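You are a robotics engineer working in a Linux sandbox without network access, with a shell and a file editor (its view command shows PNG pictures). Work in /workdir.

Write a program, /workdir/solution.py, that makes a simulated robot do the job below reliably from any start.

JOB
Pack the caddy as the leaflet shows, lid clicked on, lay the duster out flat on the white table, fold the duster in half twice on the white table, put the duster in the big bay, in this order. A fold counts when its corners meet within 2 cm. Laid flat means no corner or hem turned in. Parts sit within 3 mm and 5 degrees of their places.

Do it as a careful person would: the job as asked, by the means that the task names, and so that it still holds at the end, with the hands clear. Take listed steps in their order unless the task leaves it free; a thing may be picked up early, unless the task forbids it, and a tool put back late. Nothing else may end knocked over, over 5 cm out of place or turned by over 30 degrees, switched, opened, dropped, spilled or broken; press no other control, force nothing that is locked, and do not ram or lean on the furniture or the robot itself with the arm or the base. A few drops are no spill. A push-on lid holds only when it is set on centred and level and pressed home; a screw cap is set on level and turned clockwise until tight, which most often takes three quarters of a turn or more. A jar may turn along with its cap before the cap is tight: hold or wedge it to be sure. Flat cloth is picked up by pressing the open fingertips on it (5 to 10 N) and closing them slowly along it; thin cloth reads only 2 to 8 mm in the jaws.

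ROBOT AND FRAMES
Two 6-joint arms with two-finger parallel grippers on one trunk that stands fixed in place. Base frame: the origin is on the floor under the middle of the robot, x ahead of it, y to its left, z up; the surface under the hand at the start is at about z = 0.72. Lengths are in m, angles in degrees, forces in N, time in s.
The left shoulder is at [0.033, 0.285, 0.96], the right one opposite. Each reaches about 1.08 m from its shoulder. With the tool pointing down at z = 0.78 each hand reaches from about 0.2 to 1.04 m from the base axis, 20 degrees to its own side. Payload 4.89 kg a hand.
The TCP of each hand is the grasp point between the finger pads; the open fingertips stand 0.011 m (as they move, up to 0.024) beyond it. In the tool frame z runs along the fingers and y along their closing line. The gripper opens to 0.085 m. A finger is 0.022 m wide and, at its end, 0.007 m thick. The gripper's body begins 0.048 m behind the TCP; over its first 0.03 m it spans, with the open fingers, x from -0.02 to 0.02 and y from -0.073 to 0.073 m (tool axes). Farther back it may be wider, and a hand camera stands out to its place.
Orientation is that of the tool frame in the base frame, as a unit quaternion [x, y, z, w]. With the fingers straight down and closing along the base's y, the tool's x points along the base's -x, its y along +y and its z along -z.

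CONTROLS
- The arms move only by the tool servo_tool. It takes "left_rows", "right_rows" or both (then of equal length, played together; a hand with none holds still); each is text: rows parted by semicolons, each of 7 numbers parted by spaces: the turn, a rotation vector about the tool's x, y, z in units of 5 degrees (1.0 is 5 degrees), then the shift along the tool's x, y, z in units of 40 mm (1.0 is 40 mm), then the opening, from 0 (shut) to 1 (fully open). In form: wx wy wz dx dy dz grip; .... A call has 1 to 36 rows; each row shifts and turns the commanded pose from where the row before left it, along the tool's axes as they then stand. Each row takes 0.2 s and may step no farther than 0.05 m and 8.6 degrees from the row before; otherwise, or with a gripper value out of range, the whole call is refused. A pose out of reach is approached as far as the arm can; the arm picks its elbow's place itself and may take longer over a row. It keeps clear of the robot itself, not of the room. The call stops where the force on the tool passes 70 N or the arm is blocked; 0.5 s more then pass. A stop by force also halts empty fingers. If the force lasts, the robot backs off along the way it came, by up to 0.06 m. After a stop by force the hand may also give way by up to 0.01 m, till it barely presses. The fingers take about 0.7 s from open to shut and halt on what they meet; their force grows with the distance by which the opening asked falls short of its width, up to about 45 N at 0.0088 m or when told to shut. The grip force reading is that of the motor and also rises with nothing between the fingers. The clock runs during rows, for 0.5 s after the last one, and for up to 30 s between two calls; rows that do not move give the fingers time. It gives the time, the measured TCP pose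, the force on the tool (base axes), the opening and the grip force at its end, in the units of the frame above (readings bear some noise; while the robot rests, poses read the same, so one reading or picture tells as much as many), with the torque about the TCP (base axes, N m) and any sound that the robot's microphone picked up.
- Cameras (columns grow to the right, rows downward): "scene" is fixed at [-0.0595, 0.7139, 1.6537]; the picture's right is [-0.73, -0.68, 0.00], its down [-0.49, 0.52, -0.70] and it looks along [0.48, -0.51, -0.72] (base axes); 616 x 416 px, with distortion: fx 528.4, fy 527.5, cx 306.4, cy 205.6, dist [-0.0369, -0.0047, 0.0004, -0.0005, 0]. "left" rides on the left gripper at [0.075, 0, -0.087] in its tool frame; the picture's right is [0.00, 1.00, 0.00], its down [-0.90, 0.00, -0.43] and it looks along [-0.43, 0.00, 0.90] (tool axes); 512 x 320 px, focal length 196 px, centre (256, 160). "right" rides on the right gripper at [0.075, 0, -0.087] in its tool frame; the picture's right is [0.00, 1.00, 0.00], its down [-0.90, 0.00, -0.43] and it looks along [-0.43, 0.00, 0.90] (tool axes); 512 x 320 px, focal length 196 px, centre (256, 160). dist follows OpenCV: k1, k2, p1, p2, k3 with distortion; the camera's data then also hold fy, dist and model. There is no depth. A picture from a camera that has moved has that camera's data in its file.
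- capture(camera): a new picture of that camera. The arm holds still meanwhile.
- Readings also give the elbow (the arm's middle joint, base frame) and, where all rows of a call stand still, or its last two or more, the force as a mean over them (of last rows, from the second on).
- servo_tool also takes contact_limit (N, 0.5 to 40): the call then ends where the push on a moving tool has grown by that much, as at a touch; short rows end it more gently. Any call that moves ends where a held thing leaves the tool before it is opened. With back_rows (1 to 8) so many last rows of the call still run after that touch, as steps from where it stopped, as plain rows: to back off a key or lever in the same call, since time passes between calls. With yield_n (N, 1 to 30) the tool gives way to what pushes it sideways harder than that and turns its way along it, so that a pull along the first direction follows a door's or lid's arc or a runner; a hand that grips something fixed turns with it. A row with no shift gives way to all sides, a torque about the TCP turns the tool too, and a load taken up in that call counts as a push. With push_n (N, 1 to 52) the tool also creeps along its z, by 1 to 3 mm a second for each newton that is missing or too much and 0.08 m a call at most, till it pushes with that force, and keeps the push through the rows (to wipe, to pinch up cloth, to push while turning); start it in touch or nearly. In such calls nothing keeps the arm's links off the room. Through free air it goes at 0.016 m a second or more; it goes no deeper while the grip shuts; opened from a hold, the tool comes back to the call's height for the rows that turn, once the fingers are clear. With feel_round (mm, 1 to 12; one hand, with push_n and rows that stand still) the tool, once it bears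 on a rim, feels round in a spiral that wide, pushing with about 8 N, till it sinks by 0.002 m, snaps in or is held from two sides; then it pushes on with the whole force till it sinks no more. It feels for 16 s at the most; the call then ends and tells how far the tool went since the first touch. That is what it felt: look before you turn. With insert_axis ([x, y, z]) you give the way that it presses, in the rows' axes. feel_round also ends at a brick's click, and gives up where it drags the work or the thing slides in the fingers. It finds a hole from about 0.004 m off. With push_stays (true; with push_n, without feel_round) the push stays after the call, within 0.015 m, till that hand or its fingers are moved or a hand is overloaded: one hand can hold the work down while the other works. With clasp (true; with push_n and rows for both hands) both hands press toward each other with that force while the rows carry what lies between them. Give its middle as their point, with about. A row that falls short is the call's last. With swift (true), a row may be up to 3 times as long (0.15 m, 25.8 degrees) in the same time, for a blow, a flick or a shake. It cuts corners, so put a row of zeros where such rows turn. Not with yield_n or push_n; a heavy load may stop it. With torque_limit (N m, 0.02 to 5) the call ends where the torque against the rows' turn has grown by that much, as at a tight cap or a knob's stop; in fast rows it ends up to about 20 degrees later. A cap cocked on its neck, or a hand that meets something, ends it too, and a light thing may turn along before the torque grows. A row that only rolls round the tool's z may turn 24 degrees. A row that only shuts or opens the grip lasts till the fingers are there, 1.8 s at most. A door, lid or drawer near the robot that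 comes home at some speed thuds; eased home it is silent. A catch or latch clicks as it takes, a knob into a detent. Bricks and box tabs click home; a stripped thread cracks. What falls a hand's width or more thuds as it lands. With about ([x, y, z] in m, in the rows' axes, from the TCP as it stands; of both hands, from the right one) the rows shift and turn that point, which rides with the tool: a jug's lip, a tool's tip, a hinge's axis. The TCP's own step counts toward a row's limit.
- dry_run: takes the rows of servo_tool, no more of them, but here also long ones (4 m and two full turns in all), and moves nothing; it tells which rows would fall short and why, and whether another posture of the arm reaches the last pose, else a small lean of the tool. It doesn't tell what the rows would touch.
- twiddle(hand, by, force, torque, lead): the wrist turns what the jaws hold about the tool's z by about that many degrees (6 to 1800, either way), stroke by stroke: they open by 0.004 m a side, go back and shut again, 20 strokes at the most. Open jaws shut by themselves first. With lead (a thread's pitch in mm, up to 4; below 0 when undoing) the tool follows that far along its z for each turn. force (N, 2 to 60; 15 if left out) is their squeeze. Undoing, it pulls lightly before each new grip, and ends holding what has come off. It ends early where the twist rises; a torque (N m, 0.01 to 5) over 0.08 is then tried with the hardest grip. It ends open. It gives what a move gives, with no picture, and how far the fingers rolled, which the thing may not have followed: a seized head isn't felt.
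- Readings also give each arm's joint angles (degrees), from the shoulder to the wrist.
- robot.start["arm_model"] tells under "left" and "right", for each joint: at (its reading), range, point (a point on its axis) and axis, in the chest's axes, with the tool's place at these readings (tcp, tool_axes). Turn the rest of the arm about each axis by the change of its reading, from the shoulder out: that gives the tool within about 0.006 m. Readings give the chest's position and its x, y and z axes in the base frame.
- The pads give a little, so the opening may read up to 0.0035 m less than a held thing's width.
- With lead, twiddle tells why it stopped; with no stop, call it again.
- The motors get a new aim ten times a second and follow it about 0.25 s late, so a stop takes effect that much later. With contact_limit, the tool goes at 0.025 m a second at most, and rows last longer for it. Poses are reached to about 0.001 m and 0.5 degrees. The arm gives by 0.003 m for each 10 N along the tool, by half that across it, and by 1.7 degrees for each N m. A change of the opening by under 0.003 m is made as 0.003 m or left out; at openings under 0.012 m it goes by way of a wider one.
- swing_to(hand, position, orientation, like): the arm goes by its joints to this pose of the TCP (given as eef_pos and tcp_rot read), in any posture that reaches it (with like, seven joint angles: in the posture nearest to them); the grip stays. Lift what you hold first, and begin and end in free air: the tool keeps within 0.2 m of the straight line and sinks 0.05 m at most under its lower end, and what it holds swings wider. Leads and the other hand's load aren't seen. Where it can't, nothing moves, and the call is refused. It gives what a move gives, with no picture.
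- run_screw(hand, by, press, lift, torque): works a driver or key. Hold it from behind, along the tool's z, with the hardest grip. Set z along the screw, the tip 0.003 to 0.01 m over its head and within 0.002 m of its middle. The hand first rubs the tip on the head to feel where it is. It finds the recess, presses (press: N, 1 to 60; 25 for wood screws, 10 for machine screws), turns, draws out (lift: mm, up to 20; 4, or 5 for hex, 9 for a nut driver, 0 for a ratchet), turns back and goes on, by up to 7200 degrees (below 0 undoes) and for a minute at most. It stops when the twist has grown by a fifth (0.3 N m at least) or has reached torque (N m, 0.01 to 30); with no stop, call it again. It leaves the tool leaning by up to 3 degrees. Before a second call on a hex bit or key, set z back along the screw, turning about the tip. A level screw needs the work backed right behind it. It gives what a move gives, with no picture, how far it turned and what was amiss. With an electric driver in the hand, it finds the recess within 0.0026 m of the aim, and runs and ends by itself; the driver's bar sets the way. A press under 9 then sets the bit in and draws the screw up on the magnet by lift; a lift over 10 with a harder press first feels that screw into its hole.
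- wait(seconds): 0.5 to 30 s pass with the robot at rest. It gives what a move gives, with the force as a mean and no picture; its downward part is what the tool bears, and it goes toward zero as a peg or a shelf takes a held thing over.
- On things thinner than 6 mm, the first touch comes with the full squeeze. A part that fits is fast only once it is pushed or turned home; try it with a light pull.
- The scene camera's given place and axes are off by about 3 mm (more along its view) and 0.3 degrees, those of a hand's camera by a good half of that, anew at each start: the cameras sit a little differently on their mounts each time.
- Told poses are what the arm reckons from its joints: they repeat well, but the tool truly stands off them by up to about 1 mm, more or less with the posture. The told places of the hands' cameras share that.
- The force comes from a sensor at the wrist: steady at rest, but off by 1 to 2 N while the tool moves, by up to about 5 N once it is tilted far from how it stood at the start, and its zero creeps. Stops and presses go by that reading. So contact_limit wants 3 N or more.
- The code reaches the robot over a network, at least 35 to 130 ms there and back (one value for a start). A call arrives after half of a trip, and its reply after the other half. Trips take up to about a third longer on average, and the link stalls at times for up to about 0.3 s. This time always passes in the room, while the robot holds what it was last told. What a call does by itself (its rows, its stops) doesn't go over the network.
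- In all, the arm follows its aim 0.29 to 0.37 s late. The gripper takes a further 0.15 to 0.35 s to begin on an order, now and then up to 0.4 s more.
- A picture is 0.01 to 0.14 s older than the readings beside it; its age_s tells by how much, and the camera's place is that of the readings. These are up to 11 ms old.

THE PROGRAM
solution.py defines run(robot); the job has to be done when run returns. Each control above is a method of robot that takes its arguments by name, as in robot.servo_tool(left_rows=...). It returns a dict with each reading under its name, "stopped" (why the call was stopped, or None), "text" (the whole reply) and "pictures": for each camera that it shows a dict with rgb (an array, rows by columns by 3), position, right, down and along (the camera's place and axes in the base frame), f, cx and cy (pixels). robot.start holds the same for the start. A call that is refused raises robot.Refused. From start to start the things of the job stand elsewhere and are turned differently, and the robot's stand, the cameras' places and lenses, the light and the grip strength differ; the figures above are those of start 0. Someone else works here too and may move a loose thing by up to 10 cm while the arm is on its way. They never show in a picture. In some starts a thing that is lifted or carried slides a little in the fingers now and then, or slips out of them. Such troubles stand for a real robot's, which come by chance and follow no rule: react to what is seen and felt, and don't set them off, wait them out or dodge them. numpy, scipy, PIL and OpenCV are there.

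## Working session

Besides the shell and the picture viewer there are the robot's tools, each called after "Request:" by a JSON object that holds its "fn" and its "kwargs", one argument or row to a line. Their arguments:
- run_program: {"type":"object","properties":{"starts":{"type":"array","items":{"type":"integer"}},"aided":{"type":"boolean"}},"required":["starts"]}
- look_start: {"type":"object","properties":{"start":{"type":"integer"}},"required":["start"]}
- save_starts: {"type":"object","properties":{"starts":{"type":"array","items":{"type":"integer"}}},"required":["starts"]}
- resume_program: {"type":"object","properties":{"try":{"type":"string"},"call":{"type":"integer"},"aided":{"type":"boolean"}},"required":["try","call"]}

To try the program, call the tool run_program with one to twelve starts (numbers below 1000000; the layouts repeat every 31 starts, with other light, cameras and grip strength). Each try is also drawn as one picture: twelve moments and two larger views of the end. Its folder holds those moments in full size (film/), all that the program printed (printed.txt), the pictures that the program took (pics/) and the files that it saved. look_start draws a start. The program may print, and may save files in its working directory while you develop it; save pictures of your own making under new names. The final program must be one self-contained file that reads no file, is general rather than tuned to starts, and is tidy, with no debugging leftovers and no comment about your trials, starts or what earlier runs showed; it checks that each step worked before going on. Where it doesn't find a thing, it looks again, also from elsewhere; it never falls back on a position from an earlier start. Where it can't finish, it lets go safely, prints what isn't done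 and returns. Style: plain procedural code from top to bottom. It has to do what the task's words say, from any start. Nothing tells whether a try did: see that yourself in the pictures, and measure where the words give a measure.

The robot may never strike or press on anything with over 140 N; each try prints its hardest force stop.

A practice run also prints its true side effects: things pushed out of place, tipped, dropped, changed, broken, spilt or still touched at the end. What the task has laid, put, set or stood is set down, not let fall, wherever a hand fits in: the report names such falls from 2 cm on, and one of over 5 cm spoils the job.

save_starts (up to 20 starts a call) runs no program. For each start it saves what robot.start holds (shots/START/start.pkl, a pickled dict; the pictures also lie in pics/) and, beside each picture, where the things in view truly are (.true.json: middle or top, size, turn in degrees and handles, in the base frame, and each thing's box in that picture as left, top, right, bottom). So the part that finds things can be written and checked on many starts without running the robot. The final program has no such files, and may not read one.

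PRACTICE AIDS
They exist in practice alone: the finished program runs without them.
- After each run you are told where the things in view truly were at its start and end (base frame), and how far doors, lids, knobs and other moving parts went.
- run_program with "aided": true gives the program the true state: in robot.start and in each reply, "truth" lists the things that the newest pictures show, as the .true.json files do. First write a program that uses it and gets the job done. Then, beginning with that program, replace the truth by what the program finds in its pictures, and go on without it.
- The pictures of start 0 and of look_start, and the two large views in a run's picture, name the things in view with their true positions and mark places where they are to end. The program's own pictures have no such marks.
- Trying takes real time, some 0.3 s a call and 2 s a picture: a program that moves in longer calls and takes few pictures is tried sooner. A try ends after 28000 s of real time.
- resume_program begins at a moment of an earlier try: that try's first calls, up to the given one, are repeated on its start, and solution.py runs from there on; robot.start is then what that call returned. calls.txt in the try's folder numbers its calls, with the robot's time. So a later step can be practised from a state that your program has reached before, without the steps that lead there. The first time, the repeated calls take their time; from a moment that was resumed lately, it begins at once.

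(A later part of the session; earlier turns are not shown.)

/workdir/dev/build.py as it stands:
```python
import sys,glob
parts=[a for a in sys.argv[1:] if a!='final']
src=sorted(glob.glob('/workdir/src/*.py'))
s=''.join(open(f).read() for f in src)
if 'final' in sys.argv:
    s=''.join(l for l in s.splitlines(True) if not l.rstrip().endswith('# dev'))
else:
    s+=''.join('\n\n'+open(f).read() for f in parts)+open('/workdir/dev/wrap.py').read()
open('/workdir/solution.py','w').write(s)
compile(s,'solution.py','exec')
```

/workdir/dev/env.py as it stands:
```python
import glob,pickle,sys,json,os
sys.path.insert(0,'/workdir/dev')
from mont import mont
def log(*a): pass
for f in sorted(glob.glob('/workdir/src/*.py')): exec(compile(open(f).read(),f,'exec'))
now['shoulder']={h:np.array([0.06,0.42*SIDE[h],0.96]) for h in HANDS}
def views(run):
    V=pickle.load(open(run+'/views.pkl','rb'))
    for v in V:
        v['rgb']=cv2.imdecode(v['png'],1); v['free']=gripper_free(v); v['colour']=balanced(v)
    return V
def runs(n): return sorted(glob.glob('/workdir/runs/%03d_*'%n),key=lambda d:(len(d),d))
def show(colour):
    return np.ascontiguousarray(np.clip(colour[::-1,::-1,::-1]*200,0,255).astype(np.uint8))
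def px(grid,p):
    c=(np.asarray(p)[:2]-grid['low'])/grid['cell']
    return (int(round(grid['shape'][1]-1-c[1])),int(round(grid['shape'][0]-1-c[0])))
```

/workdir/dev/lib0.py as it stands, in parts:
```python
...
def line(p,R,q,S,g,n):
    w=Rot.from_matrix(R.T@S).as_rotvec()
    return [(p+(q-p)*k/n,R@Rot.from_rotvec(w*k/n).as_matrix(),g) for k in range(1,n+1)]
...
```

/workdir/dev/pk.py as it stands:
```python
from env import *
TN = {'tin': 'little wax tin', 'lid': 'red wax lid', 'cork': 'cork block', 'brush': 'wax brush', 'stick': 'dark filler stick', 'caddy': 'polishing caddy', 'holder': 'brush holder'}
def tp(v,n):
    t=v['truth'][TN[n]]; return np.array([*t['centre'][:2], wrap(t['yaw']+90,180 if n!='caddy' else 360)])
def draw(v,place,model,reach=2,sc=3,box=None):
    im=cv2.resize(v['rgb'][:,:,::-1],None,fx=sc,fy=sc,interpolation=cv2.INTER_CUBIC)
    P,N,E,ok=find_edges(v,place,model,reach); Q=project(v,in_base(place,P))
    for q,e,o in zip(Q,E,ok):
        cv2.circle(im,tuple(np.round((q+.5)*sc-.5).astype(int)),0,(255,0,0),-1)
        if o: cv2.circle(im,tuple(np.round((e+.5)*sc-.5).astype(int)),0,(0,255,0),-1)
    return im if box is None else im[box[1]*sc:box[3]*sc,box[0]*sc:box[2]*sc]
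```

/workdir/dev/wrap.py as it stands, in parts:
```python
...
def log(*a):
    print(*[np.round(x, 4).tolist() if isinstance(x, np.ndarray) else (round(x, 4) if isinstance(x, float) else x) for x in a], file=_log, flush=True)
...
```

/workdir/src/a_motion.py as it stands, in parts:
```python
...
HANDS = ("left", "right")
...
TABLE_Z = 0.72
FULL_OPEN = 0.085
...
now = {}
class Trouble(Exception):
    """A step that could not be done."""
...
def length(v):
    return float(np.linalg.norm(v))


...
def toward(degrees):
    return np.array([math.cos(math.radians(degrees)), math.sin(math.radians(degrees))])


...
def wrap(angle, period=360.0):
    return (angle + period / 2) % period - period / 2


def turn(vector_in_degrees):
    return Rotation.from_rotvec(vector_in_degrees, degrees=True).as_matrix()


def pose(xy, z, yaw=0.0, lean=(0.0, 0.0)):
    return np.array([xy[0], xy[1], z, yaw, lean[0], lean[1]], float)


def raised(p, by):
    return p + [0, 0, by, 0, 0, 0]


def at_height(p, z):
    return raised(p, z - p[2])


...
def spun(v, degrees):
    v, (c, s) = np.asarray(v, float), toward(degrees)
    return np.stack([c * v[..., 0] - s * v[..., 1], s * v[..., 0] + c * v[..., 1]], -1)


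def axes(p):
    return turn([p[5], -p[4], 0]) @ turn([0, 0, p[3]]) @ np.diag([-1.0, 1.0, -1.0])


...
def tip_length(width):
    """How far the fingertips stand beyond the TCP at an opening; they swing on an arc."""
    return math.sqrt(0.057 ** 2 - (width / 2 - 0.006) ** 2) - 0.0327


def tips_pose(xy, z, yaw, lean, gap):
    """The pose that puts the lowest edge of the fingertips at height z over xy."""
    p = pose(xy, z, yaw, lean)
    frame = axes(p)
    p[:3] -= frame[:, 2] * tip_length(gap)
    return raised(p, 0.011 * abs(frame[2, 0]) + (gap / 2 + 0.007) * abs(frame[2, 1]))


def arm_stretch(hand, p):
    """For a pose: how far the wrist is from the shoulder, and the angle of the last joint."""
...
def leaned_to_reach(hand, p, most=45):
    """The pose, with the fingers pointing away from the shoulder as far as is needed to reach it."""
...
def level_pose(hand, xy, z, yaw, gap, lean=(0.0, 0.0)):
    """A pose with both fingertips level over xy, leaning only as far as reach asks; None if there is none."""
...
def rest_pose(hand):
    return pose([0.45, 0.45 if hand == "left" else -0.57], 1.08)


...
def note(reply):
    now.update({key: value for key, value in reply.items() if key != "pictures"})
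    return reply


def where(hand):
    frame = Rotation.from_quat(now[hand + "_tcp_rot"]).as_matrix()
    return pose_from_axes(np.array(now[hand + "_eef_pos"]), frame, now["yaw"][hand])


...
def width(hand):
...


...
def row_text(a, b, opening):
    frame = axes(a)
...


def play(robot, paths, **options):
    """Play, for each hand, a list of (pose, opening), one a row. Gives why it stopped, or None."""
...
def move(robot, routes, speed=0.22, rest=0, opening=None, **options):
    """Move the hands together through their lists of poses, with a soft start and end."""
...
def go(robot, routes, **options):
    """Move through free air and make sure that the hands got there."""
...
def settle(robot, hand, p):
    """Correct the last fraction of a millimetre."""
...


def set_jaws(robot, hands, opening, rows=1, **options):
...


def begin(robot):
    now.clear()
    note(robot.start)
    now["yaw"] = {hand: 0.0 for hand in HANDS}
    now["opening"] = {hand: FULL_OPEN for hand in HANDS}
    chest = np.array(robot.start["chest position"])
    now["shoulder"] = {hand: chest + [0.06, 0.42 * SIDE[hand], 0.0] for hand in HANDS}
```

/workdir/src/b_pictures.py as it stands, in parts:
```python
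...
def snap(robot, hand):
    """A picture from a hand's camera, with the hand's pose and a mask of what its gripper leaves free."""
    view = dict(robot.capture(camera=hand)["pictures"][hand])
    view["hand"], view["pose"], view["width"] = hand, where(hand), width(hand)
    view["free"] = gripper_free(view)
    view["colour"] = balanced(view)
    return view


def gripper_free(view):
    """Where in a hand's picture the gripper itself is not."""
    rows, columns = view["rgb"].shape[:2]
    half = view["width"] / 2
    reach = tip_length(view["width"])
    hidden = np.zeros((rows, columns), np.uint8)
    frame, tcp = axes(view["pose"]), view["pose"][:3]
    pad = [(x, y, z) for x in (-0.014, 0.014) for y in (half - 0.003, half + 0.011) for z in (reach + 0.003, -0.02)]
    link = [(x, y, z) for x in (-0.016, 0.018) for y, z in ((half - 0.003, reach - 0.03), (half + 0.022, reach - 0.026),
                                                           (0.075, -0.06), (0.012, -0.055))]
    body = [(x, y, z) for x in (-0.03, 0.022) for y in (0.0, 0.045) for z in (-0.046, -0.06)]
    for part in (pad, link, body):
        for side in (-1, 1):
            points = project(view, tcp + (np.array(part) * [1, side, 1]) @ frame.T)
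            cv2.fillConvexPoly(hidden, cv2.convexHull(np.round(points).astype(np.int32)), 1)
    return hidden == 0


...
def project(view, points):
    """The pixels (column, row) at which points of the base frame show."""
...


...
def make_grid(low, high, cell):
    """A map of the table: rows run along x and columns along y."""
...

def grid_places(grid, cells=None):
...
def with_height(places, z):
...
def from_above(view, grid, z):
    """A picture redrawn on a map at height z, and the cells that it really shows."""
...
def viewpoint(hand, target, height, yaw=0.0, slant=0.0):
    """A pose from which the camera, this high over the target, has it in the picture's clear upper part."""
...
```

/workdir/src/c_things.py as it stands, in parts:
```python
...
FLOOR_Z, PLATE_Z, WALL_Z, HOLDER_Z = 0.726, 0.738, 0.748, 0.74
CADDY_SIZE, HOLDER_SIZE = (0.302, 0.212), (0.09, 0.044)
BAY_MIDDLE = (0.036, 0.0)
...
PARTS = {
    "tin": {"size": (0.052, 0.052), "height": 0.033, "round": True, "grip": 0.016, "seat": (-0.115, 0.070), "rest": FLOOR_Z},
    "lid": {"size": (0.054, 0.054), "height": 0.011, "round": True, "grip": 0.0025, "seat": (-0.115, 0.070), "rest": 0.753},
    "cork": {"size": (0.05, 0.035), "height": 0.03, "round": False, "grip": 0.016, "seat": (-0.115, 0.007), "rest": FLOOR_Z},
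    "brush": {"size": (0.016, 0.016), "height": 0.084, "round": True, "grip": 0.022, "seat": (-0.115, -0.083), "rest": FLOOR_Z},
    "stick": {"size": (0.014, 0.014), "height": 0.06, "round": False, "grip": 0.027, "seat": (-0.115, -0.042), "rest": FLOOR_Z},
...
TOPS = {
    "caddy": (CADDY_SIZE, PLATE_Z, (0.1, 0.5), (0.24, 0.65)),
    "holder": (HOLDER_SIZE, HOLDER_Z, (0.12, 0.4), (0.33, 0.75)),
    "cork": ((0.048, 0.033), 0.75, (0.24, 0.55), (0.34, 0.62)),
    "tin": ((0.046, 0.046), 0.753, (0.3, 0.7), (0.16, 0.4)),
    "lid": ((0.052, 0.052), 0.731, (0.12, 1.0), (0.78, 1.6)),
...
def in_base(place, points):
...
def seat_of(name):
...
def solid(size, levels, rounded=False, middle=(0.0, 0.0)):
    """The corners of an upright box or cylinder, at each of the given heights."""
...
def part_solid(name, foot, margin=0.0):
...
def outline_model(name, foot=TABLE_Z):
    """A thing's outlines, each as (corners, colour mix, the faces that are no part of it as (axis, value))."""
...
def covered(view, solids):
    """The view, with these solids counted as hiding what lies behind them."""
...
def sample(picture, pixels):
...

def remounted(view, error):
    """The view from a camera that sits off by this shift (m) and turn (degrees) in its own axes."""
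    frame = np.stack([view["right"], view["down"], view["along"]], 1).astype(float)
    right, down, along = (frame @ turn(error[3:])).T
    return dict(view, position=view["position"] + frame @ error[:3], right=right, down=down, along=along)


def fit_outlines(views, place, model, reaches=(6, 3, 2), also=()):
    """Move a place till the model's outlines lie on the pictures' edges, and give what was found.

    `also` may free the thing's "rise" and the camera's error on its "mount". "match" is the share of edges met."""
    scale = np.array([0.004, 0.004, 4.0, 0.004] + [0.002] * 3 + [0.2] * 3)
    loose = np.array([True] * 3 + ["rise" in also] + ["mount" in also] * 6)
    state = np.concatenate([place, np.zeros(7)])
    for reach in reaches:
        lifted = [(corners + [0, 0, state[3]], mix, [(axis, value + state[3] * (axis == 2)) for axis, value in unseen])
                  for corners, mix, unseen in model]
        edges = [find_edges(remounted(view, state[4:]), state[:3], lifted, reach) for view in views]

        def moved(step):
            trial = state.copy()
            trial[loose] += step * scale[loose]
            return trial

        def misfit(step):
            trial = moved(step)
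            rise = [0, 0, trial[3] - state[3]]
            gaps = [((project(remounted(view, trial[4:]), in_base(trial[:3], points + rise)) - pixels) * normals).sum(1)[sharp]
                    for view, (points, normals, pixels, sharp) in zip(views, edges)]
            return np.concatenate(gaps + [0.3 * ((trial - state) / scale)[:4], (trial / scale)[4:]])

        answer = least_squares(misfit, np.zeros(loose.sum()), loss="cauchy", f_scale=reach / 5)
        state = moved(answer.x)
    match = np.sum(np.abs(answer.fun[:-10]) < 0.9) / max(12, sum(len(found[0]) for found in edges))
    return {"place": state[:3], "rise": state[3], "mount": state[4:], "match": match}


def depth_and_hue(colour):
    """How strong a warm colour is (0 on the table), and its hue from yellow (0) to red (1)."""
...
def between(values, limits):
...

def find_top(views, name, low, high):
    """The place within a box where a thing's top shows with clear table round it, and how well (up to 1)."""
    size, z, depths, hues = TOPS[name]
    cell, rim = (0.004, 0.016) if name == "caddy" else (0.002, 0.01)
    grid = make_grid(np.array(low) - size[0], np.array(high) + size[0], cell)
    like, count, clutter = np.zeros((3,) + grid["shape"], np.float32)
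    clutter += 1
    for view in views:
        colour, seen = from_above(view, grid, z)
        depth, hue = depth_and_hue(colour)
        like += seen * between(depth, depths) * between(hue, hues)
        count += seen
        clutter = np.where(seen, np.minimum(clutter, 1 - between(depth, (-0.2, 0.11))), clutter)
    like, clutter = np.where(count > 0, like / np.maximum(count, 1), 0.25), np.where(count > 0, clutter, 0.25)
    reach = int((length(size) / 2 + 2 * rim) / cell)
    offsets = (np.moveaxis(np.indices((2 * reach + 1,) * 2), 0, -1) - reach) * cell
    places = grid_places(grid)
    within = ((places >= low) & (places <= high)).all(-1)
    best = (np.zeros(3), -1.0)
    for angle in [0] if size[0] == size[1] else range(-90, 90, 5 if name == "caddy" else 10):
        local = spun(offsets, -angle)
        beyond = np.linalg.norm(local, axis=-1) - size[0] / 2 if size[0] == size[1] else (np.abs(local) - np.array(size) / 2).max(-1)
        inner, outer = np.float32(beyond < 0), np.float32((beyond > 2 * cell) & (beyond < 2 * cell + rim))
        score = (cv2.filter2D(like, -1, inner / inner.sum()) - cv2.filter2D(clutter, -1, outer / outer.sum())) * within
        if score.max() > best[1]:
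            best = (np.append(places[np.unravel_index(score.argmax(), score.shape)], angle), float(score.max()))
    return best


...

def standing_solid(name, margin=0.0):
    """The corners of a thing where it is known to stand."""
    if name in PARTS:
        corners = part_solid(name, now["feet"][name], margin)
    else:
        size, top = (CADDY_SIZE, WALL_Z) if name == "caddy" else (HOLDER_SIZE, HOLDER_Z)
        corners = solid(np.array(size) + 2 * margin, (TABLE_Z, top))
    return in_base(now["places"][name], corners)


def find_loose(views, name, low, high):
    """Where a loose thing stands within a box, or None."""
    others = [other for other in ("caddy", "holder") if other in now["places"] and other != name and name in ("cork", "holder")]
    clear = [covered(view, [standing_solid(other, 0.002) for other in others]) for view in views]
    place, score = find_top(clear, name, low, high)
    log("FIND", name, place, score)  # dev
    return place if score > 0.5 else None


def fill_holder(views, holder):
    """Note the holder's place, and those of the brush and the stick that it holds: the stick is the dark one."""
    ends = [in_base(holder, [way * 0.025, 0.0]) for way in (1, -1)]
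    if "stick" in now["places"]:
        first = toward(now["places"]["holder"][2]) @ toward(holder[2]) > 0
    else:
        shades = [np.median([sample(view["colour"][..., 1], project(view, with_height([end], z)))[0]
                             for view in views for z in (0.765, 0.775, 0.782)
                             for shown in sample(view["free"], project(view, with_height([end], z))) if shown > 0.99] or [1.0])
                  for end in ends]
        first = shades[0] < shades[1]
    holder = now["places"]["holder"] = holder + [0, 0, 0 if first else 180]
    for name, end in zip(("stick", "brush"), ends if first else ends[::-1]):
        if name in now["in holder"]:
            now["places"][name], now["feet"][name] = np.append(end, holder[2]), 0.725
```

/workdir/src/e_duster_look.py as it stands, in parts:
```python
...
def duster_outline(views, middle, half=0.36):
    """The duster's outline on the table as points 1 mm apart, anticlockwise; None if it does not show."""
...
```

```bash
cd /workdir && python3 - <<'E'
s=open('src/c_things.py').read()
i=s.index('def find_top')
s=s[:i]+'''def standing_solid(name, margin=0.0):
    """The corners of a thing where it is known to stand."""
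    if name in PARTS:
        corners = part_solid(name, now["feet"][name], margin)
    else:
        size, top = (CADDY_SIZE, WALL_Z) if name == "caddy" else (HOLDER_SIZE, HOLDER_Z)
        corners = solid(np.array(size) + 2 * margin, (TABLE_Z, top))
    return in_base(now["places"][name], corners)


def likely_places(views, name, low, high):
    """The places within a box where a thing's top shows with clear table round it, the best first."""
    size, z, depths, hues = TOPS[name]
    cell, rim = (0.004, 0.016) if name == "caddy" else (0.002, 0.01)
    wooden = [standing_solid(other, 0.002) for other in ("caddy", "holder") if other in now["places"] and name not in (other, "caddy")]
    grid = make_grid(np.array(low) - size[0], np.array(high) + size[0], cell)
    like, count = np.zeros((2,) + grid["shape"], np.float32)
    clutter = np.full(grid["shape"], np.inf, np.float32)
    for view in views:
        colour, seen = from_above(view, grid, z)
        apart = from_above(covered(view, wooden), grid, z)[1]
        seen = seen if name in ("tin", "lid") else apart
        depth, hue = depth_and_hue(colour)
        like += seen * between(depth, depths) * between(hue, hues)
        count += seen
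        clutter = np.where(apart, np.minimum(clutter, 1 - between(depth, (-0.2, 0.11))), clutter)
    like, clutter = np.where(count > 0, like / np.maximum(count, 1), 0.2), np.where(np.isinf(clutter), 0.2, clutter)
    reach = int((length(size) / 2 + 2 * rim) / cell)
    offsets = (np.moveaxis(np.indices((2 * reach + 1,) * 2), 0, -1) - reach) * cell
    angles = [0] if size[0] == size[1] else range(-90, 90, 5 if name == "caddy" else 10)
    scores = []
    for angle in angles:
        local = spun(offsets, -angle)
        beyond = np.linalg.norm(local, axis=-1) - size[0] / 2 if size[0] == size[1] else (np.abs(local) - np.array(size) / 2).max(-1)
        inner, outer = np.float32(beyond < 0), np.float32((beyond > 2 * cell) & (beyond < 2 * cell + rim))
        scores.append(cv2.filter2D(like, -1, inner / inner.sum()) - cv2.filter2D(clutter, -1, outer / outer.sum()))
    places = grid_places(grid)
    score = np.max(scores, axis=0) * ((places >= low) & (places <= high)).all(-1)
    peaks = np.argwhere((score == ndimage.maximum_filter(score, 15)) & (score > 0.45))
    peaks = sorted(map(tuple, peaks), key=lambda peak: -score[peak])[:3]
    return [np.append(places[peak], angles[int(np.argmax([s[peak] for s in scores]))]) for peak in peaks]


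def find_thing(views, name, low, high, reaches):
    """Where a thing stands on the table within a box, or None."""
    for place in likely_places(views, name, low, high):
        fits = [fit_outlines(views, place + [0, 0, about], outline_model(name), reaches) for about in (0, 180)[:1 + (name == "caddy")]]
        fit = max(fits, key=lambda fit: fit["match"])
        log("FIND", name, place, fit["place"], fit["match"])  # dev
        if fit["match"] > 0.45:
            return np.append(fit["place"][:2], wrap(fit["place"][2]))
    return None


def fill_holder(views, holder):
    """Note the holder's place, and those of the brush and the stick in it: the stick is the dark one."""
    ends = [in_base(holder, [way * 0.025, 0.0]) for way in (1, -1)]
    if "holder" in now["places"]:
        stick_first = toward(now["places"]["holder"][2]) @ toward(holder[2]) > 0
    else:
        shades = []
        for end in ends:
            spots = [(view, project(view, with_height([end], z))) for view in views for z in (0.765, 0.775, 0.782)]
            shades.append(np.median([sample(view["colour"][..., 1], at)[0] for view, at in spots if sample(view["free"], at)[0] > 0.99] or [1.0]))
        stick_first = shades[0] < shades[1]
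    now["places"]["holder"] = holder + [0, 0, 0 if stick_first else 180]
    for name, end in zip(("stick", "brush"), ends if stick_first else ends[::-1]):
        if name in now["in holder"]:
            now["places"][name], now["feet"][name] = np.append(end, holder[2]), 0.725
'''
open('src/c_things.py','w').write(s)

s=open('src/b_pictures.py').read()
s=s.replace('''    view["free"] = gripper_free(view)
''','''    view = remounted(view, now["mount"][hand])
    view["free"] = gripper_free(view)
''')
s=s.replace('''def gripper_free(''','''def remounted(view, error):
    """The view from a camera that sits off by this shift (m) and turn (degrees) in its own axes."""
    frame = np.stack([view["right"], view["down"], view["along"]], 1).astype(float)
    right, down, along = (frame @ turn(error[3:])).T
    return dict(view, position=view["position"] + frame @ error[:3], right=right, down=down, along=along)


def gripper_free(''')
s=s.replace("(half - 0.003, half + 0.011)","(half - 0.002, half + 0.011)")
open('src/b_pictures.py','w').write(s)
s=open('src/c_things.py').read()
i=s.index('def remounted'); j=s.index('def fit_outlines'); open('src/c_things.py','w').write(s[:i]+s[j:])

s=open('src/a_motion.py').read()
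s=s.replace('''    now.update({key: value for key, value in reply.items() if key != "pictures"})
''','''    now.update({key: value for key, value in reply.items() if key != "pictures"})
    now["clicks"] += sum(sound in line for line in reply.get("text", "").splitlines() if line.startswith("heard")
                         for sound in ("snap", "click"))
''')
s=s.replace('''    now.clear()
    note(robot.start)
''','''    now.clear()
    now.update({"clicks": 0, "places": {}, "feet": {}, "in holder": {"brush", "stick"}, "packed": [], "jaws off": 0.0})
    note(robot.start)
    now["mount"] = {hand: np.zeros(6) for hand in HANDS}
''')
open('src/a_motion.py','w').write(s)
E
cat > src/d_packing.py <<'E'


# ---------------------------------------------------------------- finding the way among the things

PACKER = "left"


def gripper_balls(p, gap):
    """The hand as balls: their middles in the base frame and their radii."""
    half, tip = gap / 2, tip_length(gap)
    balls = [(x, side * (half + 0.004), z, 0.004) for x in (-0.007, 0.0, 0.007) for side in (-1, 1) for z in (tip - 0.004, tip - 0.018)]
    balls += [(0.0, side * y, z, radius) for side in (-1, 1) for y, z, radius in
              ((half + 0.011, tip - 0.036, 0.013), (half / 2 + 0.034, -0.04, 0.016), (0.053, -0.066, 0.02), (0.018, -0.066, 0.02))]
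    balls += [(0.0, 0.0, -0.11, 0.042)] + [(0.08, y, -0.1, 0.02) for y in (-0.02, 0.02)]
    balls = np.array(balls)
    return p[:3] + balls[:, :3] @ axes(p).T, balls[:, 3]


def clearance(middles, radii, beside):
    """The least gap between the balls and the known things, other than those named."""
    things = []
    for name, place in now["places"].items():
        if name == "caddy":
            things += [(place, CADDY_SIZE, PLATE_Z, False),
                       (np.append(in_base(place, BAY_MIDDLE), place[2]), (0.23, CADDY_SIZE[1]), WALL_Z, False)]
        elif name == "holder":
            things.append((place, HOLDER_SIZE, HOLDER_Z, False))
        elif name not in beside:
            part = PARTS[name]
            things.append((place, part["size"], now["feet"][name] + part["height"], part["round"]))
    least = 1.0
    for place, size, top, rounded in things:
        local = spun(middles[:, :2] - place[:2], -place[2])
        aside = np.linalg.norm(local, axis=1) - size[0] / 2 if rounded else np.linalg.norm(np.maximum(np.abs(local) - np.array(size) / 2, 0), axis=1)
        least = min(least, (np.hypot(np.maximum(aside, 0), np.maximum(middles[:, 2] - top, 0)) - radii).min())
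    if now.get("heap") is not None:
        aside = np.linalg.norm(middles[:, None, :2] - now["heap"], axis=2).min(1)
        least = min(least, (np.hypot(aside, np.maximum(middles[:, 2] - 0.745, 0)) - radii).min() + 0.006)
    return least


def way_round(a, b):
    """The level stations from pose a to pose b that keep the hand away from the leaflet behind the caddy."""
    caddy = now["places"]["caddy"]
    local = [spun(p[:2] - caddy[:2], -caddy[2]) for p in (a, b)]
    if max(local[0][0], local[1][0]) < 0.1 or max(local[0][1], local[1][1]) < -0.2:
        return [a, b]
    corner = in_base(caddy, [0.05, min(local[0][1], local[1][1])])
    return [a, np.concatenate([corner, (a[2:] + b[2:]) / 2]), b]


def travel(robot, p, **options):
    """Bring the empty packing hand to a pose, over the top of everything on the table."""
    here = where(PACKER)
    z = max(0.86, here[2], p[2])
    stations = way_round(at_height(here, z), at_height(p, z)) if length(here[:2] - p[:2]) > 0.03 else []
    go(robot, {PACKER: [leaned_to_reach(PACKER, station) for station in stations] + [p]}, rest=1, **options)


def look_over(robot, spot, height=0.45):
    p = viewpoint(PACKER, np.array(spot, float), height)
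    here = where(PACKER)
    go(robot, {PACKER: [leaned_to_reach(PACKER, at_height(here, max(here[2], min(p[2], 1.05)))), p],
               "right": [at_height(where("right"), max(1.0, where("right")[2])), rest_pose("right")]}, rest=1, opening=FULL_OPEN)
    return snap(robot, PACKER)


# ---------------------------------------------------------------- looking for things

def find_caddy(robot):
    """Find the caddy from high above, and give the views that were taken."""
    views = []
    for spot in ((0.44, 0.12), (0.68, 0.08), (0.6, 0.35), (0.6, -0.15)):
        views.append(look_over(robot, spot))
        place = find_thing(views, "caddy", (0.25, -0.3), (1.0, 0.7), (4, 2)) if len(views) > 1 else None
        if place is not None:
            now["places"]["caddy"] = place
            return views
    raise Trouble("the caddy is not to be seen")


def find_parts(robot, names, views=()):
    """Find loose things from high above, looking from more places while any is missing."""
    caddy, views, missing = now["places"]["caddy"], list(views), list(names)
    if len(views) < 2 or caddy[0] > 0.6:
        views.append(look_over(robot, caddy[:2] + [0.12, -0.24]))
    for spot in ((-0.08, -0.24), (0.2, -0.3), (0.0, -0.45), (0.0, 0.0), None):
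        for name in list(missing):
            place = find_thing(views, name, caddy[:2] + [-0.2, -0.6], caddy[:2] + [0.38, -0.11], (3, 2))
            if place is not None:
                missing.remove(name)
                note_place(views, name, place)
        if not missing:
            outline = duster_outline(views, caddy[:2] + [0.0, -0.46])
            now["heap"] = None if outline is None else outline[::10]
            return
        if spot:
            views = views[-1:] + [look_over(robot, caddy[:2] + spot, 0.4)]
    raise Trouble("the %s is not to be seen" % missing[0])


def note_place(views, name, place):
    if name == "holder":
        fill_holder(views, place)
    else:
        now["places"][name], now["feet"][name] = place, TABLE_Z


def caddy_views(views, held=()):
    hiding = [standing_solid(name, 0.003) for name in now["packed"]] + list(held)
    return [covered(view, hiding) for view in views]


def learn_camera(robot):
    """See the pockets from three sides, which tells how the hand's camera really sits on its mount."""
    for _ in range(3):
        caddy = now["places"]["caddy"]
        views = []
        for yaw in (-80, 0, 100):
            travel(robot, pose(in_base(caddy, [-0.1, -0.01]), 0.82, yaw))
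            views.append(snap(robot, PACKER))
        fit = fit_outlines(caddy_views(views), caddy, outline_model("caddy"), (10, 5, 2, 2), ["mount"])
        log("MOUNT", fit["mount"], fit["match"], fit["place"])  # dev
        if fit["match"] > 0.8:
            now["places"]["caddy"], now["mount"][PACKER] = fit["place"], now["mount"][PACKER] + fit["mount"]
            return
        find_caddy(robot)
    raise Trouble("the caddy's pockets do not show clearly")


# ---------------------------------------------------------------- taking a part

def plan_grasp(name):
    """The pose and opening for taking a part, clear of its neighbours and with the least lean."""
    part, place = PARTS[name], now["places"][name]
    thick = part["size"][1]
    period = 10 if part["round"] else 90 if name == "stick" else 180
    options = []
    for yaw in np.arange(-3, 4) * 90 if name == "cork" else np.arange(-270, 271, period):
        yaw += 0 if part["round"] else wrap(place[2], 180)
        p = level_pose(PACKER, place[:2], now["feet"][name] + part["grip"], yaw, thick)
        if p is None or not -110 <= yaw <= 150 or (name == "cork" and abs(wrap(yaw - place[2], 180)) > 45):
            continue
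        for spare in (0.024, 0.012):
            gap = min(FULL_OPEN, thick + spare)
            room = min(clearance(*gripper_balls(raised(p, up), gap), [name]) for up in (0.0, 0.015))
            cost = abs(yaw - 20) / 200 + length(p[4:]) / 25 + max(0.0, 0.008 - room) / 0.003 + (0.024 - spare) * 40
            options.append((cost, p, gap))
    if not options:
        raise Trouble("the %s is out of reach" % name)
    return min(options, key=lambda option: option[0])[1:]


def hover_over(name, p):
    return leaned_to_reach(PACKER, at_height(p, max(p[2] + 0.03, now["feet"][name] + PARTS[name]["height"] + 0.042)))


def look_closely(robot, name):
    """Hover over a part till it is seen right under the hand. Gives the pose and opening to take it."""
    slim = name in ("brush", "stick")
    for _ in range(6):
        p, _ = plan_grasp(name)
        over, views = hover_over(name, p), []
        for yaw in (math.copysign(65, 40 - p[3]), 0)[not slim:]:
            travel(robot, leaned_to_reach(PACKER, over + [0, 0, 0, yaw, 0, 0]), opening=FULL_OPEN)
            views.append(snap(robot, PACKER))
        sought = "holder" if name in now["in holder"] else name
        if sought in TOPS:
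            spot = now["places"][sought][:2]
            place = find_thing(views[-1:], sought, spot - 0.14, spot + 0.14, (7, 3, 2))
            if place is None:
                find_parts(robot, [sought])
                continue
            note_place(views, sought, place)
        if slim:
            fit = fit_outlines(views, now["places"][name], outline_model(name, now["feet"][name]), (4, 2, 2))
            log("SLIM", name, fit["place"] - now["places"][name], fit["match"])  # dev
            if fit["match"] < 0.55:
                continue
            now["places"][name][:2] = fit["place"][:2]
        p, gap = plan_grasp(name)
        if length(p[:2] - over[:2]) < 0.012:
            return p, gap
    raise Trouble("the %s does not show clearly" % name)


def holds(name):
    return abs(width(PACKER) - PARTS[name]["size"][1]) < 0.004


def take(robot, name):
    """Grip a part. Gives the hand's pose as it would be if the part stood at the origin, heading along x."""
    for _ in range(4):
        p, gap = look_closely(robot, name)
        top = now["feet"][name] + PARTS[name]["height"]
        go(robot, {PACKER: [hover_over(name, p), at_height(p, max(p[2], top + 0.03))]}, opening=gap, rest=1)
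        if not move(robot, {PACKER: p}, contact_limit=5, rest=1):
            set_jaws(robot, [PACKER], max(0.0, PARTS[name]["size"][1] - 0.012), 3)
            move(robot, {PACKER: where(PACKER)}, opening=0.0)
            if holds(name):
                grip, place = where(PACKER), now["places"][name]
                across = toward(grip[3] + 90)
                foot = place[:2] + across * ((grip[:2] - place[:2]) @ across + now["jaws off"])
                return pose(spun(grip[:2] - foot, -grip[3]), grip[2] - now["feet"][name], 0.0, spun(grip[4:], -grip[3]))
        set_jaws(robot, [PACKER], gap)
        move(robot, {PACKER: hover_over(name, where(PACKER))})
    raise Trouble("the %s could not be gripped" % name)


# ---------------------------------------------------------------- putting a part in

def holding_at(hold, place, z):
    """The hand's pose that puts the foot of the held part at a place."""
    return pose(in_base(place, hold[:2]), z + hold[2], place[2], spun(hold[4:], place[2]))


def held_foot(hold, p):
    return np.append(p[:2] - spun(hold[:2], p[3]), p[3]), p[2] - hold[2]


def carry(robot, name, hold, goal):
    """Carry the held part to a pose, as low as the things on the way allow. Tells whether it is still held."""
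    part, here = PARTS[name], where(PACKER)
    rim = solid(part["size"], (0.0,), part["round"])[::5 if part["round"] else 1]
    for z in np.arange(max(here[2], goal[2]), 0.9, 0.008):
        stations = way_round(at_height(here, z), at_height(goal, z))
        room = []
        for p in np.vstack([np.linspace(a, b, 25) for a, b in zip(stations, stations[1:])]):
            place, foot = held_foot(hold, p)
            room.append(min(clearance(*gripper_balls(p, part["size"][1]), [name]), clearance(in_base(place, rim + [0, 0, foot]), 0.0, [name])))
        if min(room) > 0.008:
            break
    stopped = move(robot, {PACKER: stations[0]}, speed=0.1) or move(robot, {PACKER: stations[1:] + [goal]}, speed=0.15, rest=1)
    if stopped and holds(name):
        go(robot, {PACKER: [at_height(where(PACKER), z), at_height(goal, z), goal]}, speed=0.1, rest=1)
    return holds(name)


def aim(robot, name, hold):
    """Hold the part over its seat and see the two together. Gives the hold and the pose that seats it, or None."""
    part = PARTS[name]
    about = [0, 0, -90 if name == "stick" else 0]
    for _ in range(3):
        over = holding_at(hold, seat_of(name) + about, part["rest"] + (0.022 if name == "lid" else 0.038))
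        if not carry(robot, name, hold, over):
            return None
        view = snap(robot, PACKER)
        place, foot = held_foot(hold, view["pose"])
        if name in ("tin", "lid"):
            fit = fit_outlines([view], place, outline_model(name, foot), (9, 4, 2), ["rise"])
            log("HELD", name, fit["place"][:2] - place[:2], fit["rise"], fit["match"])  # dev
            if fit["match"] > 0.7:
                off = spun(fit["place"][:2] - place[:2], -place[2])
                hold = hold - [*off, fit["rise"], 0, 0, 0]
                now["jaws off"] = np.clip(now["jaws off"] + off[1], -0.002, 0.002)
        views = caddy_views([view], [in_base(place, part_solid(name, foot, 0.004))])
        fit = fit_outlines(views, now["places"]["caddy"], outline_model("caddy"), (9, 4, 2))
        log("CADDY", fit["place"] - now["places"]["caddy"], fit["match"])  # dev
        if fit["match"] > 0.7:
            now["places"]["caddy"] = fit["place"]
            now["places"].update({packed: seat_of(packed) for packed in now["packed"]})
            return hold, holding_at(hold, seat_of(name) + about, part["rest"])
        go(robot, {PACKER: raised(over, 0.16)}, rest=1)
        spot = now["places"]["caddy"][:2]
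        place, foot = held_foot(hold, where(PACKER))
        view = covered(snap(robot, PACKER), [in_base(place, part_solid(name, foot, 0.004))])
        place = find_thing([view], "caddy", spot - 0.14, spot + 0.14, (8, 4, 2))
        if place is not None:
            now["places"]["caddy"] = place
            now["places"].update({packed: seat_of(packed) for packed in now["packed"]})
    raise Trouble("the caddy does not show clearly")


def lower_in(robot, name, seated):
    """Lower the held part into its seat, feeling round if it meets the rim. Tells whether it went down all the way."""
    rim = 0.007 if name == "lid" else PLATE_Z - FLOOR_Z
    go(robot, {PACKER: raised(seated, rim + 0.004)}, speed=0.08, rest=1)
    settle(robot, PACKER, raised(seated, rim + 0.004))
    move(robot, {PACKER: raised(seated, -0.003)}, contact_limit=5)
    for radius in (2, 5):
        log("DEPTH", name, where(PACKER)[:3] - seated[:3])  # dev
        if where(PACKER)[2] - seated[2] < 0.003 or not holds(name):
            break
        down = (axes(where(PACKER)).T @ [0.0, 0.0, -1.0]).tolist()
        play(robot, {PACKER: [(where(PACKER), 0.0)] * 2}, push_n=12, feel_round=radius, insert_axis=down)
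    return where(PACKER)[2] - seated[2] < 0.003 and holds(name)


def release(robot, name, foot):
    """Open the jaws a little and draw them up off the part."""
    now["feet"][name] = foot
    set_jaws(robot, [PACKER], PARTS[name]["size"][1] + 0.008)
    move(robot, {PACKER: hover_over(name, where(PACKER))}, speed=0.12)
    set_jaws(robot, [PACKER], FULL_OPEN)


def set_aside(robot, name, hold, spot):
    """Stand the held part on the table, to take it anew."""
    move(robot, {PACKER: raised(where(PACKER), 0.022)}, speed=0.05)
    place = np.append(spot[:2], 0.0 if name in ("brush", "stick") else spot[2])
    if carry(robot, name, hold, holding_at(hold, place, TABLE_Z + 0.025)):
        move(robot, {PACKER: holding_at(hold, place, TABLE_Z - 0.002)}, contact_limit=4)
        now["places"][name] = place
        release(robot, name, TABLE_Z)


def sits_right(robot, name):
    """Look at a part that was just let go in its seat."""
    view = snap(robot, PACKER)
    fit = fit_outlines([view], seat_of(name), outline_model(name, PARTS[name]["rest"]), (5, 2))
    log("SITS", name, fit["place"] - seat_of(name), fit["match"])  # dev
    return fit["match"] > 0.35 and length(fit["place"][:2] - seat_of(name)[:2]) < 0.004


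def press_lid(robot):
    """Press the lid home with the shut fingertips. Tells whether it clicked."""
    top = PARTS["lid"]["rest"] + PARTS["lid"]["height"]
    p = tips_pose(seat_of("lid")[:2], top + 0.003, 0.0, (0.0, 0.0), 0.0)
    go(robot, {PACKER: raised(p, 0.015)}, opening=0.0, rest=2)
    for push in (28, 40):
        go(robot, {PACKER: p}, speed=0.08)
        play(robot, {PACKER: [(p, 0.0)] * 10}, push_n=push)
        move(robot, {PACKER: raised(p, 0.015)}, speed=0.08)
        if now["clicks"]:
            return True
    return False


def pack(robot, name):
    for _ in range(4):
        hold = take(robot, name)
        came_from = np.append(now["places"][name][:2], where(PACKER)[3])
        now["in holder"].discard(name)
        now.setdefault("spare", came_from)
        now["clicks"] = 0
        aimed = aim(robot, name, hold)
        if aimed is None:
            log("SLIPPED", name)  # dev
            move(robot, {PACKER: raised(where(PACKER), 0.08)}, opening=FULL_OPEN)
            snap(robot, PACKER)  # dev
            raise Trouble("the %s slipped" % name)
        hold, seated = aimed
        if not lower_in(robot, name, seated):
            set_aside(robot, name, hold, now["spare"] if name in ("brush", "stick") else came_from)
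            continue
        now["places"][name] = seat_of(name)
        release(robot, name, PARTS[name]["rest"])
        if not sits_right(robot, name):
            raise Trouble("the %s does not sit in its place" % name)
        if name != "lid" or press_lid(robot):
            now["packed"].append(name)
            return
    raise Trouble("the %s would not go into its place" % name)


def pack_caddy(robot):
    views = find_caddy(robot)
    find_parts(robot, ("holder", "cork", "tin", "lid"), views)
    learn_camera(robot)
    for name in PARTS:
        pack(robot, name)
E
cat > dev/x6.py <<'E'
def probe(robot):
    for x, y in ((0.29, 0.28), (0.29, 0.36), (0.29, 0.44), (0.25, 0.21), (0.33, 0.44)):
        for lean in (0, -8, -16):
            p = pose([x, y], 0.755, 0, (lean, 0)); a = where('left'); m = at_height(p, 0.9)
            r = robot.dry_run(left_rows=row_text(a, m, 0.05) + ';' + row_text(m, p, 0.05))
            log('PROBE', x, y, lean, np.array(arm_stretch('left', p)))
def run(robot):
    begin(robot)
    if abs(robot.start['left_eef_pos'][0] - 0.6511) < 0.001: probe(robot)
    pack_caddy(robot)
    travel(robot, pose(in_base(now['places']['caddy'], [-0.115, 0]), 0.87)); snap(robot, 'left')
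    print('packed')
E
python3 dev/build.py dev/x6.py
```

```text
(no output)
```

Request:
{"fn": "run_program", "kwargs": {
  "starts": [0,3,17,20,30,43],
  "aided": true
}}

```text
start 0: the program ran to its end; ended at 102 s after 59 calls; force stops 0; side effects: wk tin is still touched; picture: runs/012_start0/film.png
truly, at the start (base frame, m): little wax tin middle [0.292, 0.03, 0.736], turned 120.0 degrees; cork block middle [0.388, 0.03, 0.735], turned -6.0 degrees; dark filler stick middle [0.547, 0.043, 0.755], turned -90.0 degrees; wax brush middle [0.497, 0.043, 0.767], turned -90.0 degrees; red wax lid middle [0.557, -0.062, 0.725], turned 7.0 degrees; duster middle [0.465, -0.225, 0.744], its own corners [[0.506, -0.272, 0.721], [0.454, -0.365, 0.721], [0.537, -0.259, 0.735], [0.399, -0.083, 0.721]], 21% lying open; white table top [0.517, -0.06, 0.72], turned -90.0 degrees; big bay top [0.444, 0.21, 0.725], turned -90.0 degrees; caddy leaflet middle [0.718, 0.281, 0.853], turned -91.0 degrees; brush holder middle [0.522, 0.043, 0.73], turned -90.0 degrees; polishing caddy middle [0.408, 0.21, 0.734], turned -90.0 degrees
truly, at the end (base frame, m): little wax tin middle [0.297, 0.281, 0.941], turned 99.0 degrees; cork block middle [0.388, 0.03, 0.735], turned -6.0 degrees; wax brush middle [0.497, 0.043, 0.767], turned -90.0 degrees; red wax lid middle [0.557, -0.062, 0.725], turned 7.0 degrees; duster middle [0.465, -0.225, 0.744], its own corners [[0.506, -0.272, 0.721], [0.454, -0.365, 0.721], [0.537, -0.259, 0.735], [0.399, -0.083, 0.721]], 21% lying open; white table top [0.517, -0.06, 0.72], turned -90.0 degrees; polishing caddy middle [0.408, 0.208, 0.734], turned -90.0 degrees; brush holder middle [0.522, 0.043, 0.73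], turned -90.0 degrees; upright divider middle [0.453, -0.875, 0.768], turned -90.0 degrees; caddy leaflet middle [0.718, 0.281, 0.853], turned -91.0 degrees
UnboundLocalError: cannot access local variable 'stations' where it is not associated with a value

start 3: the program ran to its end; ended at 201 s after 115 calls; force stops 0; side effects: none; picture: runs/012_start3/film.png
truly, at the start (base frame, m): little wax tin middle [0.571, 0.244, 0.736], turned -88.0 degrees; cork block middle [0.653, 0.251, 0.735], turned 77.0 degrees; dark filler stick middle [0.884, 0.192, 0.755], turned -56.0 degrees; wax brush middle [0.843, 0.164, 0.767], turned -56.0 degrees; red wax lid middle [0.675, 0.168, 0.725], turned 48.0 degrees; duster middle [0.675, -0.049, 0.745], its own corners [[0.736, -0.051, 0.721], [0.725, -0.161, 0.721], [0.719, -0.049, 0.765], [0.594, 0.073, 0.725]], 18% lying open; white table top [0.817, 0.14, 0.72], turned -90.0 degrees; big bay top [0.744, 0.41, 0.725], turned -90.0 degrees; polishing caddy middle [0.708, 0.41, 0.734], turned -90.0 degrees; brush holder middle [0.864, 0.178, 0.73], turned -56.0 degrees
truly, at the end (base frame, m): little wax tin middle [0.593, 0.48, 0.742], turned -107.0 degrees; cork block middle [0.593, 0.416, 0.741], turned 90.0 degrees; dark filler stick middle [0.593, 0.367, 0.756], turned -180.0 degrees; wax brush middle [0.594, 0.327, 0.768], turned -77.0 degrees; red wax lid middle [0.593, 0.48, 0.758], turned 27.0 degrees; duster middle [0.675, -0.049, 0.745], its own corners [[0.736, -0.051, 0.721], [0.725, -0.161, 0.721], [0.719, -0.049, 0.765], [0.594, 0.073, 0.725]], 18% lying open; white table top [0.817, 0.14, 0.72], turned -90.0 degrees; big bay top [0.744, 0.409, 0.725], turned -90.0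 degrees; polishing caddy middle [0.708, 0.409, 0.734], turned -90.0 degrees; corner cap middle [0.588, -0.675, 0.739], turned -90.0 degrees; brush holder middle [0.864, 0.178, 0.73], turned -56.0 degrees; corner cap middle [0.588, -0.717, 0.739], turned -90.0 degrees; corner cap middle [0.588, -0.759, 0.739], turned -90.0 degrees; caddy leaflet middle [1.012, 0.502, 0.853], turned -86.0 degrees; corner cap middle [0.588, -0.801, 0.739], turned -90.0 degrees; upright divider middle [0.753, -0.675, 0.768], turned -90.0 degrees
packed

start 17: the program ran to its end; ended at 84 s after 34 calls; force stops 0; side effects: none; picture: runs/012_start17/film.png
truly, at the start (base frame, m): little wax tin middle [0.616, 0.1, 0.736], turned -20.0 degrees; cork block middle [0.98, 0.083, 0.735], turned 51.0 degrees; dark filler stick middle [0.774, 0.163, 0.755], turned -87.0 degrees; wax brush middle [0.724, 0.16, 0.767], turned -87.0 degrees; red wax lid middle [0.798, 0.045, 0.725], turned 13.0 degrees; duster middle [0.73, -0.175, 0.746], its own corners [[0.777, -0.214, 0.721], [0.706, -0.269, 0.721], [0.79, -0.238, 0.721], [0.751, -0.086, 0.725]], 16% lying open; white table top [0.817, 0.04, 0.72], turned -90.0 degrees; big bay top [0.744, 0.31, 0.725], turned -90.0 degrees; polishing caddy middle [0.708, 0.31, 0.734], turned -90.0 degrees; brush holder middle [0.749, 0.162, 0.73], turned -87.0 degrees; caddy leaflet middle [1.022, 0.395, 0.853], turned -91.0 degrees
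truly, at the end (base frame, m): little wax tin middle [0.601, 0.375, 0.742], turned -40.0 degrees; wax brush middle [0.724, 0.16, 0.767], turned -87.0 degrees; red wax lid middle [0.798, 0.045, 0.725], turned 13.0 degrees; duster middle [0.73, -0.175, 0.746], its own corners [[0.777, -0.214, 0.721], [0.706, -0.269, 0.721], [0.79, -0.238, 0.721], [0.751, -0.086, 0.725]], 16% lying open; white table top [0.817, 0.04, 0.72], turned -90.0 degrees; big bay top [0.751, 0.304, 0.725], turned -91.0 degrees; polishing caddy middle [0.715, 0.305, 0.734], turned -91.0 degrees; brush holder middle [0.749, 0.162, 0.73], turned -87.0 degrees; caddy leaflet middle [1.022, 0.395, 0.853], turned -91.0 degrees; corner cap middle [0.588, -0.775, 0.739], turned -90.0 degrees; corner cap middle [0.588, -0.817, 0.739], turned -90.0 degrees
<run_path>.Trouble: the tin does not sit in its place

start 20: the program ran to its end; ended at 173 s after 111 calls; force stops 0; side effects: none; picture: runs/012_start20/film.png
truly, at the start (base frame, m): little wax tin middle [0.588, 0.177, 0.736], turned 71.0 degrees; cork block middle [0.943, 0.198, 0.735], turned -178.0 degrees; dark filler stick middle [0.793, 0.175, 0.755], turned -120.0 degrees; wax brush middle [0.749, 0.2, 0.767], turned -120.0 degrees; red wax lid middle [0.878, 0.097, 0.725], turned 140.0 degrees; duster middle [0.671, -0.041, 0.744], its own corners [[0.738, -0.048, 0.721], [0.698, -0.154, 0.721], [0.747, -0.045, 0.734], [0.596, 0.088, 0.735]], 20% lying open; white table top [0.817, 0.09, 0.72], turned -90.0 degrees; big bay top [0.744, 0.36, 0.725], turned -90.0 degrees; polishing caddy middle [0.708, 0.36, 0.734], turned -90.0 degrees; brush holder middle [0.771, 0.187, 0.73], turned -120.0 degrees
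truly, at the end (base frame, m): little wax tin middle [0.593, 0.43, 0.742], turned 52.0 degrees; cork block middle [0.592, 0.367, 0.741], turned 90.0 degrees; dark filler stick middle [0.592, 0.319, 0.756], turned 90.0 degrees; wax brush middle [0.592, 0.277, 0.768], turned -140.0 degrees; red wax lid middle [0.593, 0.43, 0.758], turned 122.0 degrees; duster middle [0.671, -0.041, 0.744], its own corners [[0.738, -0.048, 0.721], [0.698, -0.154, 0.721], [0.747, -0.045, 0.734], [0.596, 0.088, 0.735]], 20% lying open; white table top [0.817, 0.09, 0.72], turned -90.0 degrees; big bay top [0.743, 0.36, 0.725], turned -90.0 degrees; polishing caddy middle [0.707, 0.36, 0.734], turned -90.0 degrees; brush holder middle [0.771, 0.188, 0.73], turned -120.0 degrees; corner cap middle [0.588, -0.725, 0.739], turned -90.0 degrees; corner cap middle [0.588, -0.767, 0.739], turned -90.0 degrees; caddy leaflet middle [1.002, 0.46, 0.853], turned -90.0 degrees; corner cap middle [0.588, -0.809, 0.739], turned -90.0 degrees
packed

start 30: the program ran to its end; ended at 80 s after 52 calls; force stops 0; side effects: none; picture: runs/012_start30/film.png
truly, at the start (base frame, m): little wax tin middle [0.621, 0.079, 0.736], turned 86.0 degrees; cork block middle [0.915, -0.041, 0.735], turned -39.0 degrees; dark filler stick middle [0.872, 0.111, 0.755], turned -89.0 degrees; wax brush middle [0.822, 0.109, 0.767], turned -89.0 degrees; red wax lid middle [0.701, 0.083, 0.725], turned -85.0 degrees; duster middle [0.786, -0.153, 0.748], its own corners [[0.822, -0.169, 0.721], [0.791, -0.243, 0.722], [0.84, -0.147, 0.787], [0.809, -0.06, 0.721]], 17% lying open; white table top [0.817, -0.01, 0.72], turned -90.0 degrees; big bay top [0.744, 0.26, 0.725], turned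 -90.0 degrees; polishing caddy middle [0.708, 0.26, 0.734], turned -90.0 degrees
truly, at the end (base frame, m): little wax tin middle [0.593, 0.33, 0.742], turned 65.0 degrees; cork block middle [0.915, -0.041, 0.735], turned -39.0 degrees; dark filler stick middle [0.872, 0.111, 0.755], turned -89.0 degrees; wax brush middle [0.822, 0.109, 0.767], turned -89.0 degrees; red wax lid middle [0.593, 0.33, 0.758], turned -105.0 degrees; duster middle [0.786, -0.153, 0.748], its own corners [[0.822, -0.169, 0.721], [0.791, -0.243, 0.722], [0.84, -0.147, 0.787], [0.809, -0.06, 0.721]], 17% lying open; white table top [0.817, -0.01, 0.72], turned -90.0 degrees; big bay top [0.744, 0.26, 0.725], turned -90.0 degrees; polishing caddy middle [0.708, 0.26, 0.734], turned -90.0 degrees; brush holder middle [0.847, 0.11, 0.73], turned -89.0 degrees; caddy leaflet middle [1.013, 0.319, 0.853], turned -89.0 degrees; corner cap middle [0.588, -0.825, 0.739], turned -90.0 degrees
<run_path>.Trouble: the cork is out of reach

start 43: the program ran to its end; ended at 172 s after 112 calls; force stops 0; side effects: none; picture: runs/012_start43/film.png
truly, at the start (base frame, m): little wax tin middle [0.555, 0.245, 0.736], turned 140.0 degrees; cork block middle [0.581, 0.162, 0.735], turned 16.0 degrees; dark filler stick middle [0.845, 0.235, 0.755], turned -101.0 degrees; wax brush middle [0.796, 0.245, 0.767], turned -101.0 degrees; red wax lid middle [0.64, 0.249, 0.725], turned -9.0 degrees; duster middle [0.75, -0.007, 0.749], its own corners [[0.792, -0.021, 0.721], [0.723, -0.11, 0.721], [0.792, 0.005, 0.771], [0.712, 0.106, 0.721]], 16% lying open; white table top [0.767, 0.14, 0.72], turned -90.0 degrees; big bay top [0.694, 0.41, 0.725], turned -90.0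 degrees; polishing caddy middle [0.658, 0.41, 0.734], turned -90.0 degrees
truly, at the end (base frame, m): little wax tin middle [0.543, 0.479, 0.742], turned 120.0 degrees; cork block middle [0.541, 0.416, 0.741], turned -90.0 degrees; dark filler stick middle [0.541, 0.368, 0.756], turned 180.0 degrees; wax brush middle [0.541, 0.327, 0.768], turned -121.0 degrees; red wax lid middle [0.543, 0.479, 0.758], turned -50.0 degrees; duster middle [0.75, -0.007, 0.749], its own corners [[0.792, -0.021, 0.721], [0.723, -0.11, 0.721], [0.792, 0.005, 0.771], [0.712, 0.106, 0.721]], 16% lying open; white table top [0.767, 0.14, 0.72], turned -90.0 degrees; big bay top [0.693, 0.409, 0.725], turned -90.0 degrees; polishing caddy middle [0.657, 0.41, 0.734], turned -90.0 degrees; brush holder middle [0.821, 0.241, 0.73], turned -100.0 degrees; corner cap middle [0.538, -0.675, 0.739], turned -90.0 degrees; corner cap middle [0.538, -0.717, 0.739], turned -90.0 degrees; corner cap middle [0.538, -0.759, 0.739], turned -90.0 degrees; upright divider middle [0.703, -0.675, 0.768], turned -90.0 degrees; corner cap middle [0.538, -0.801, 0.739], turned -90.0 degrees; short divider middle [0.648, -0.775, 0.768], turned 0.0 degrees
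packed
```

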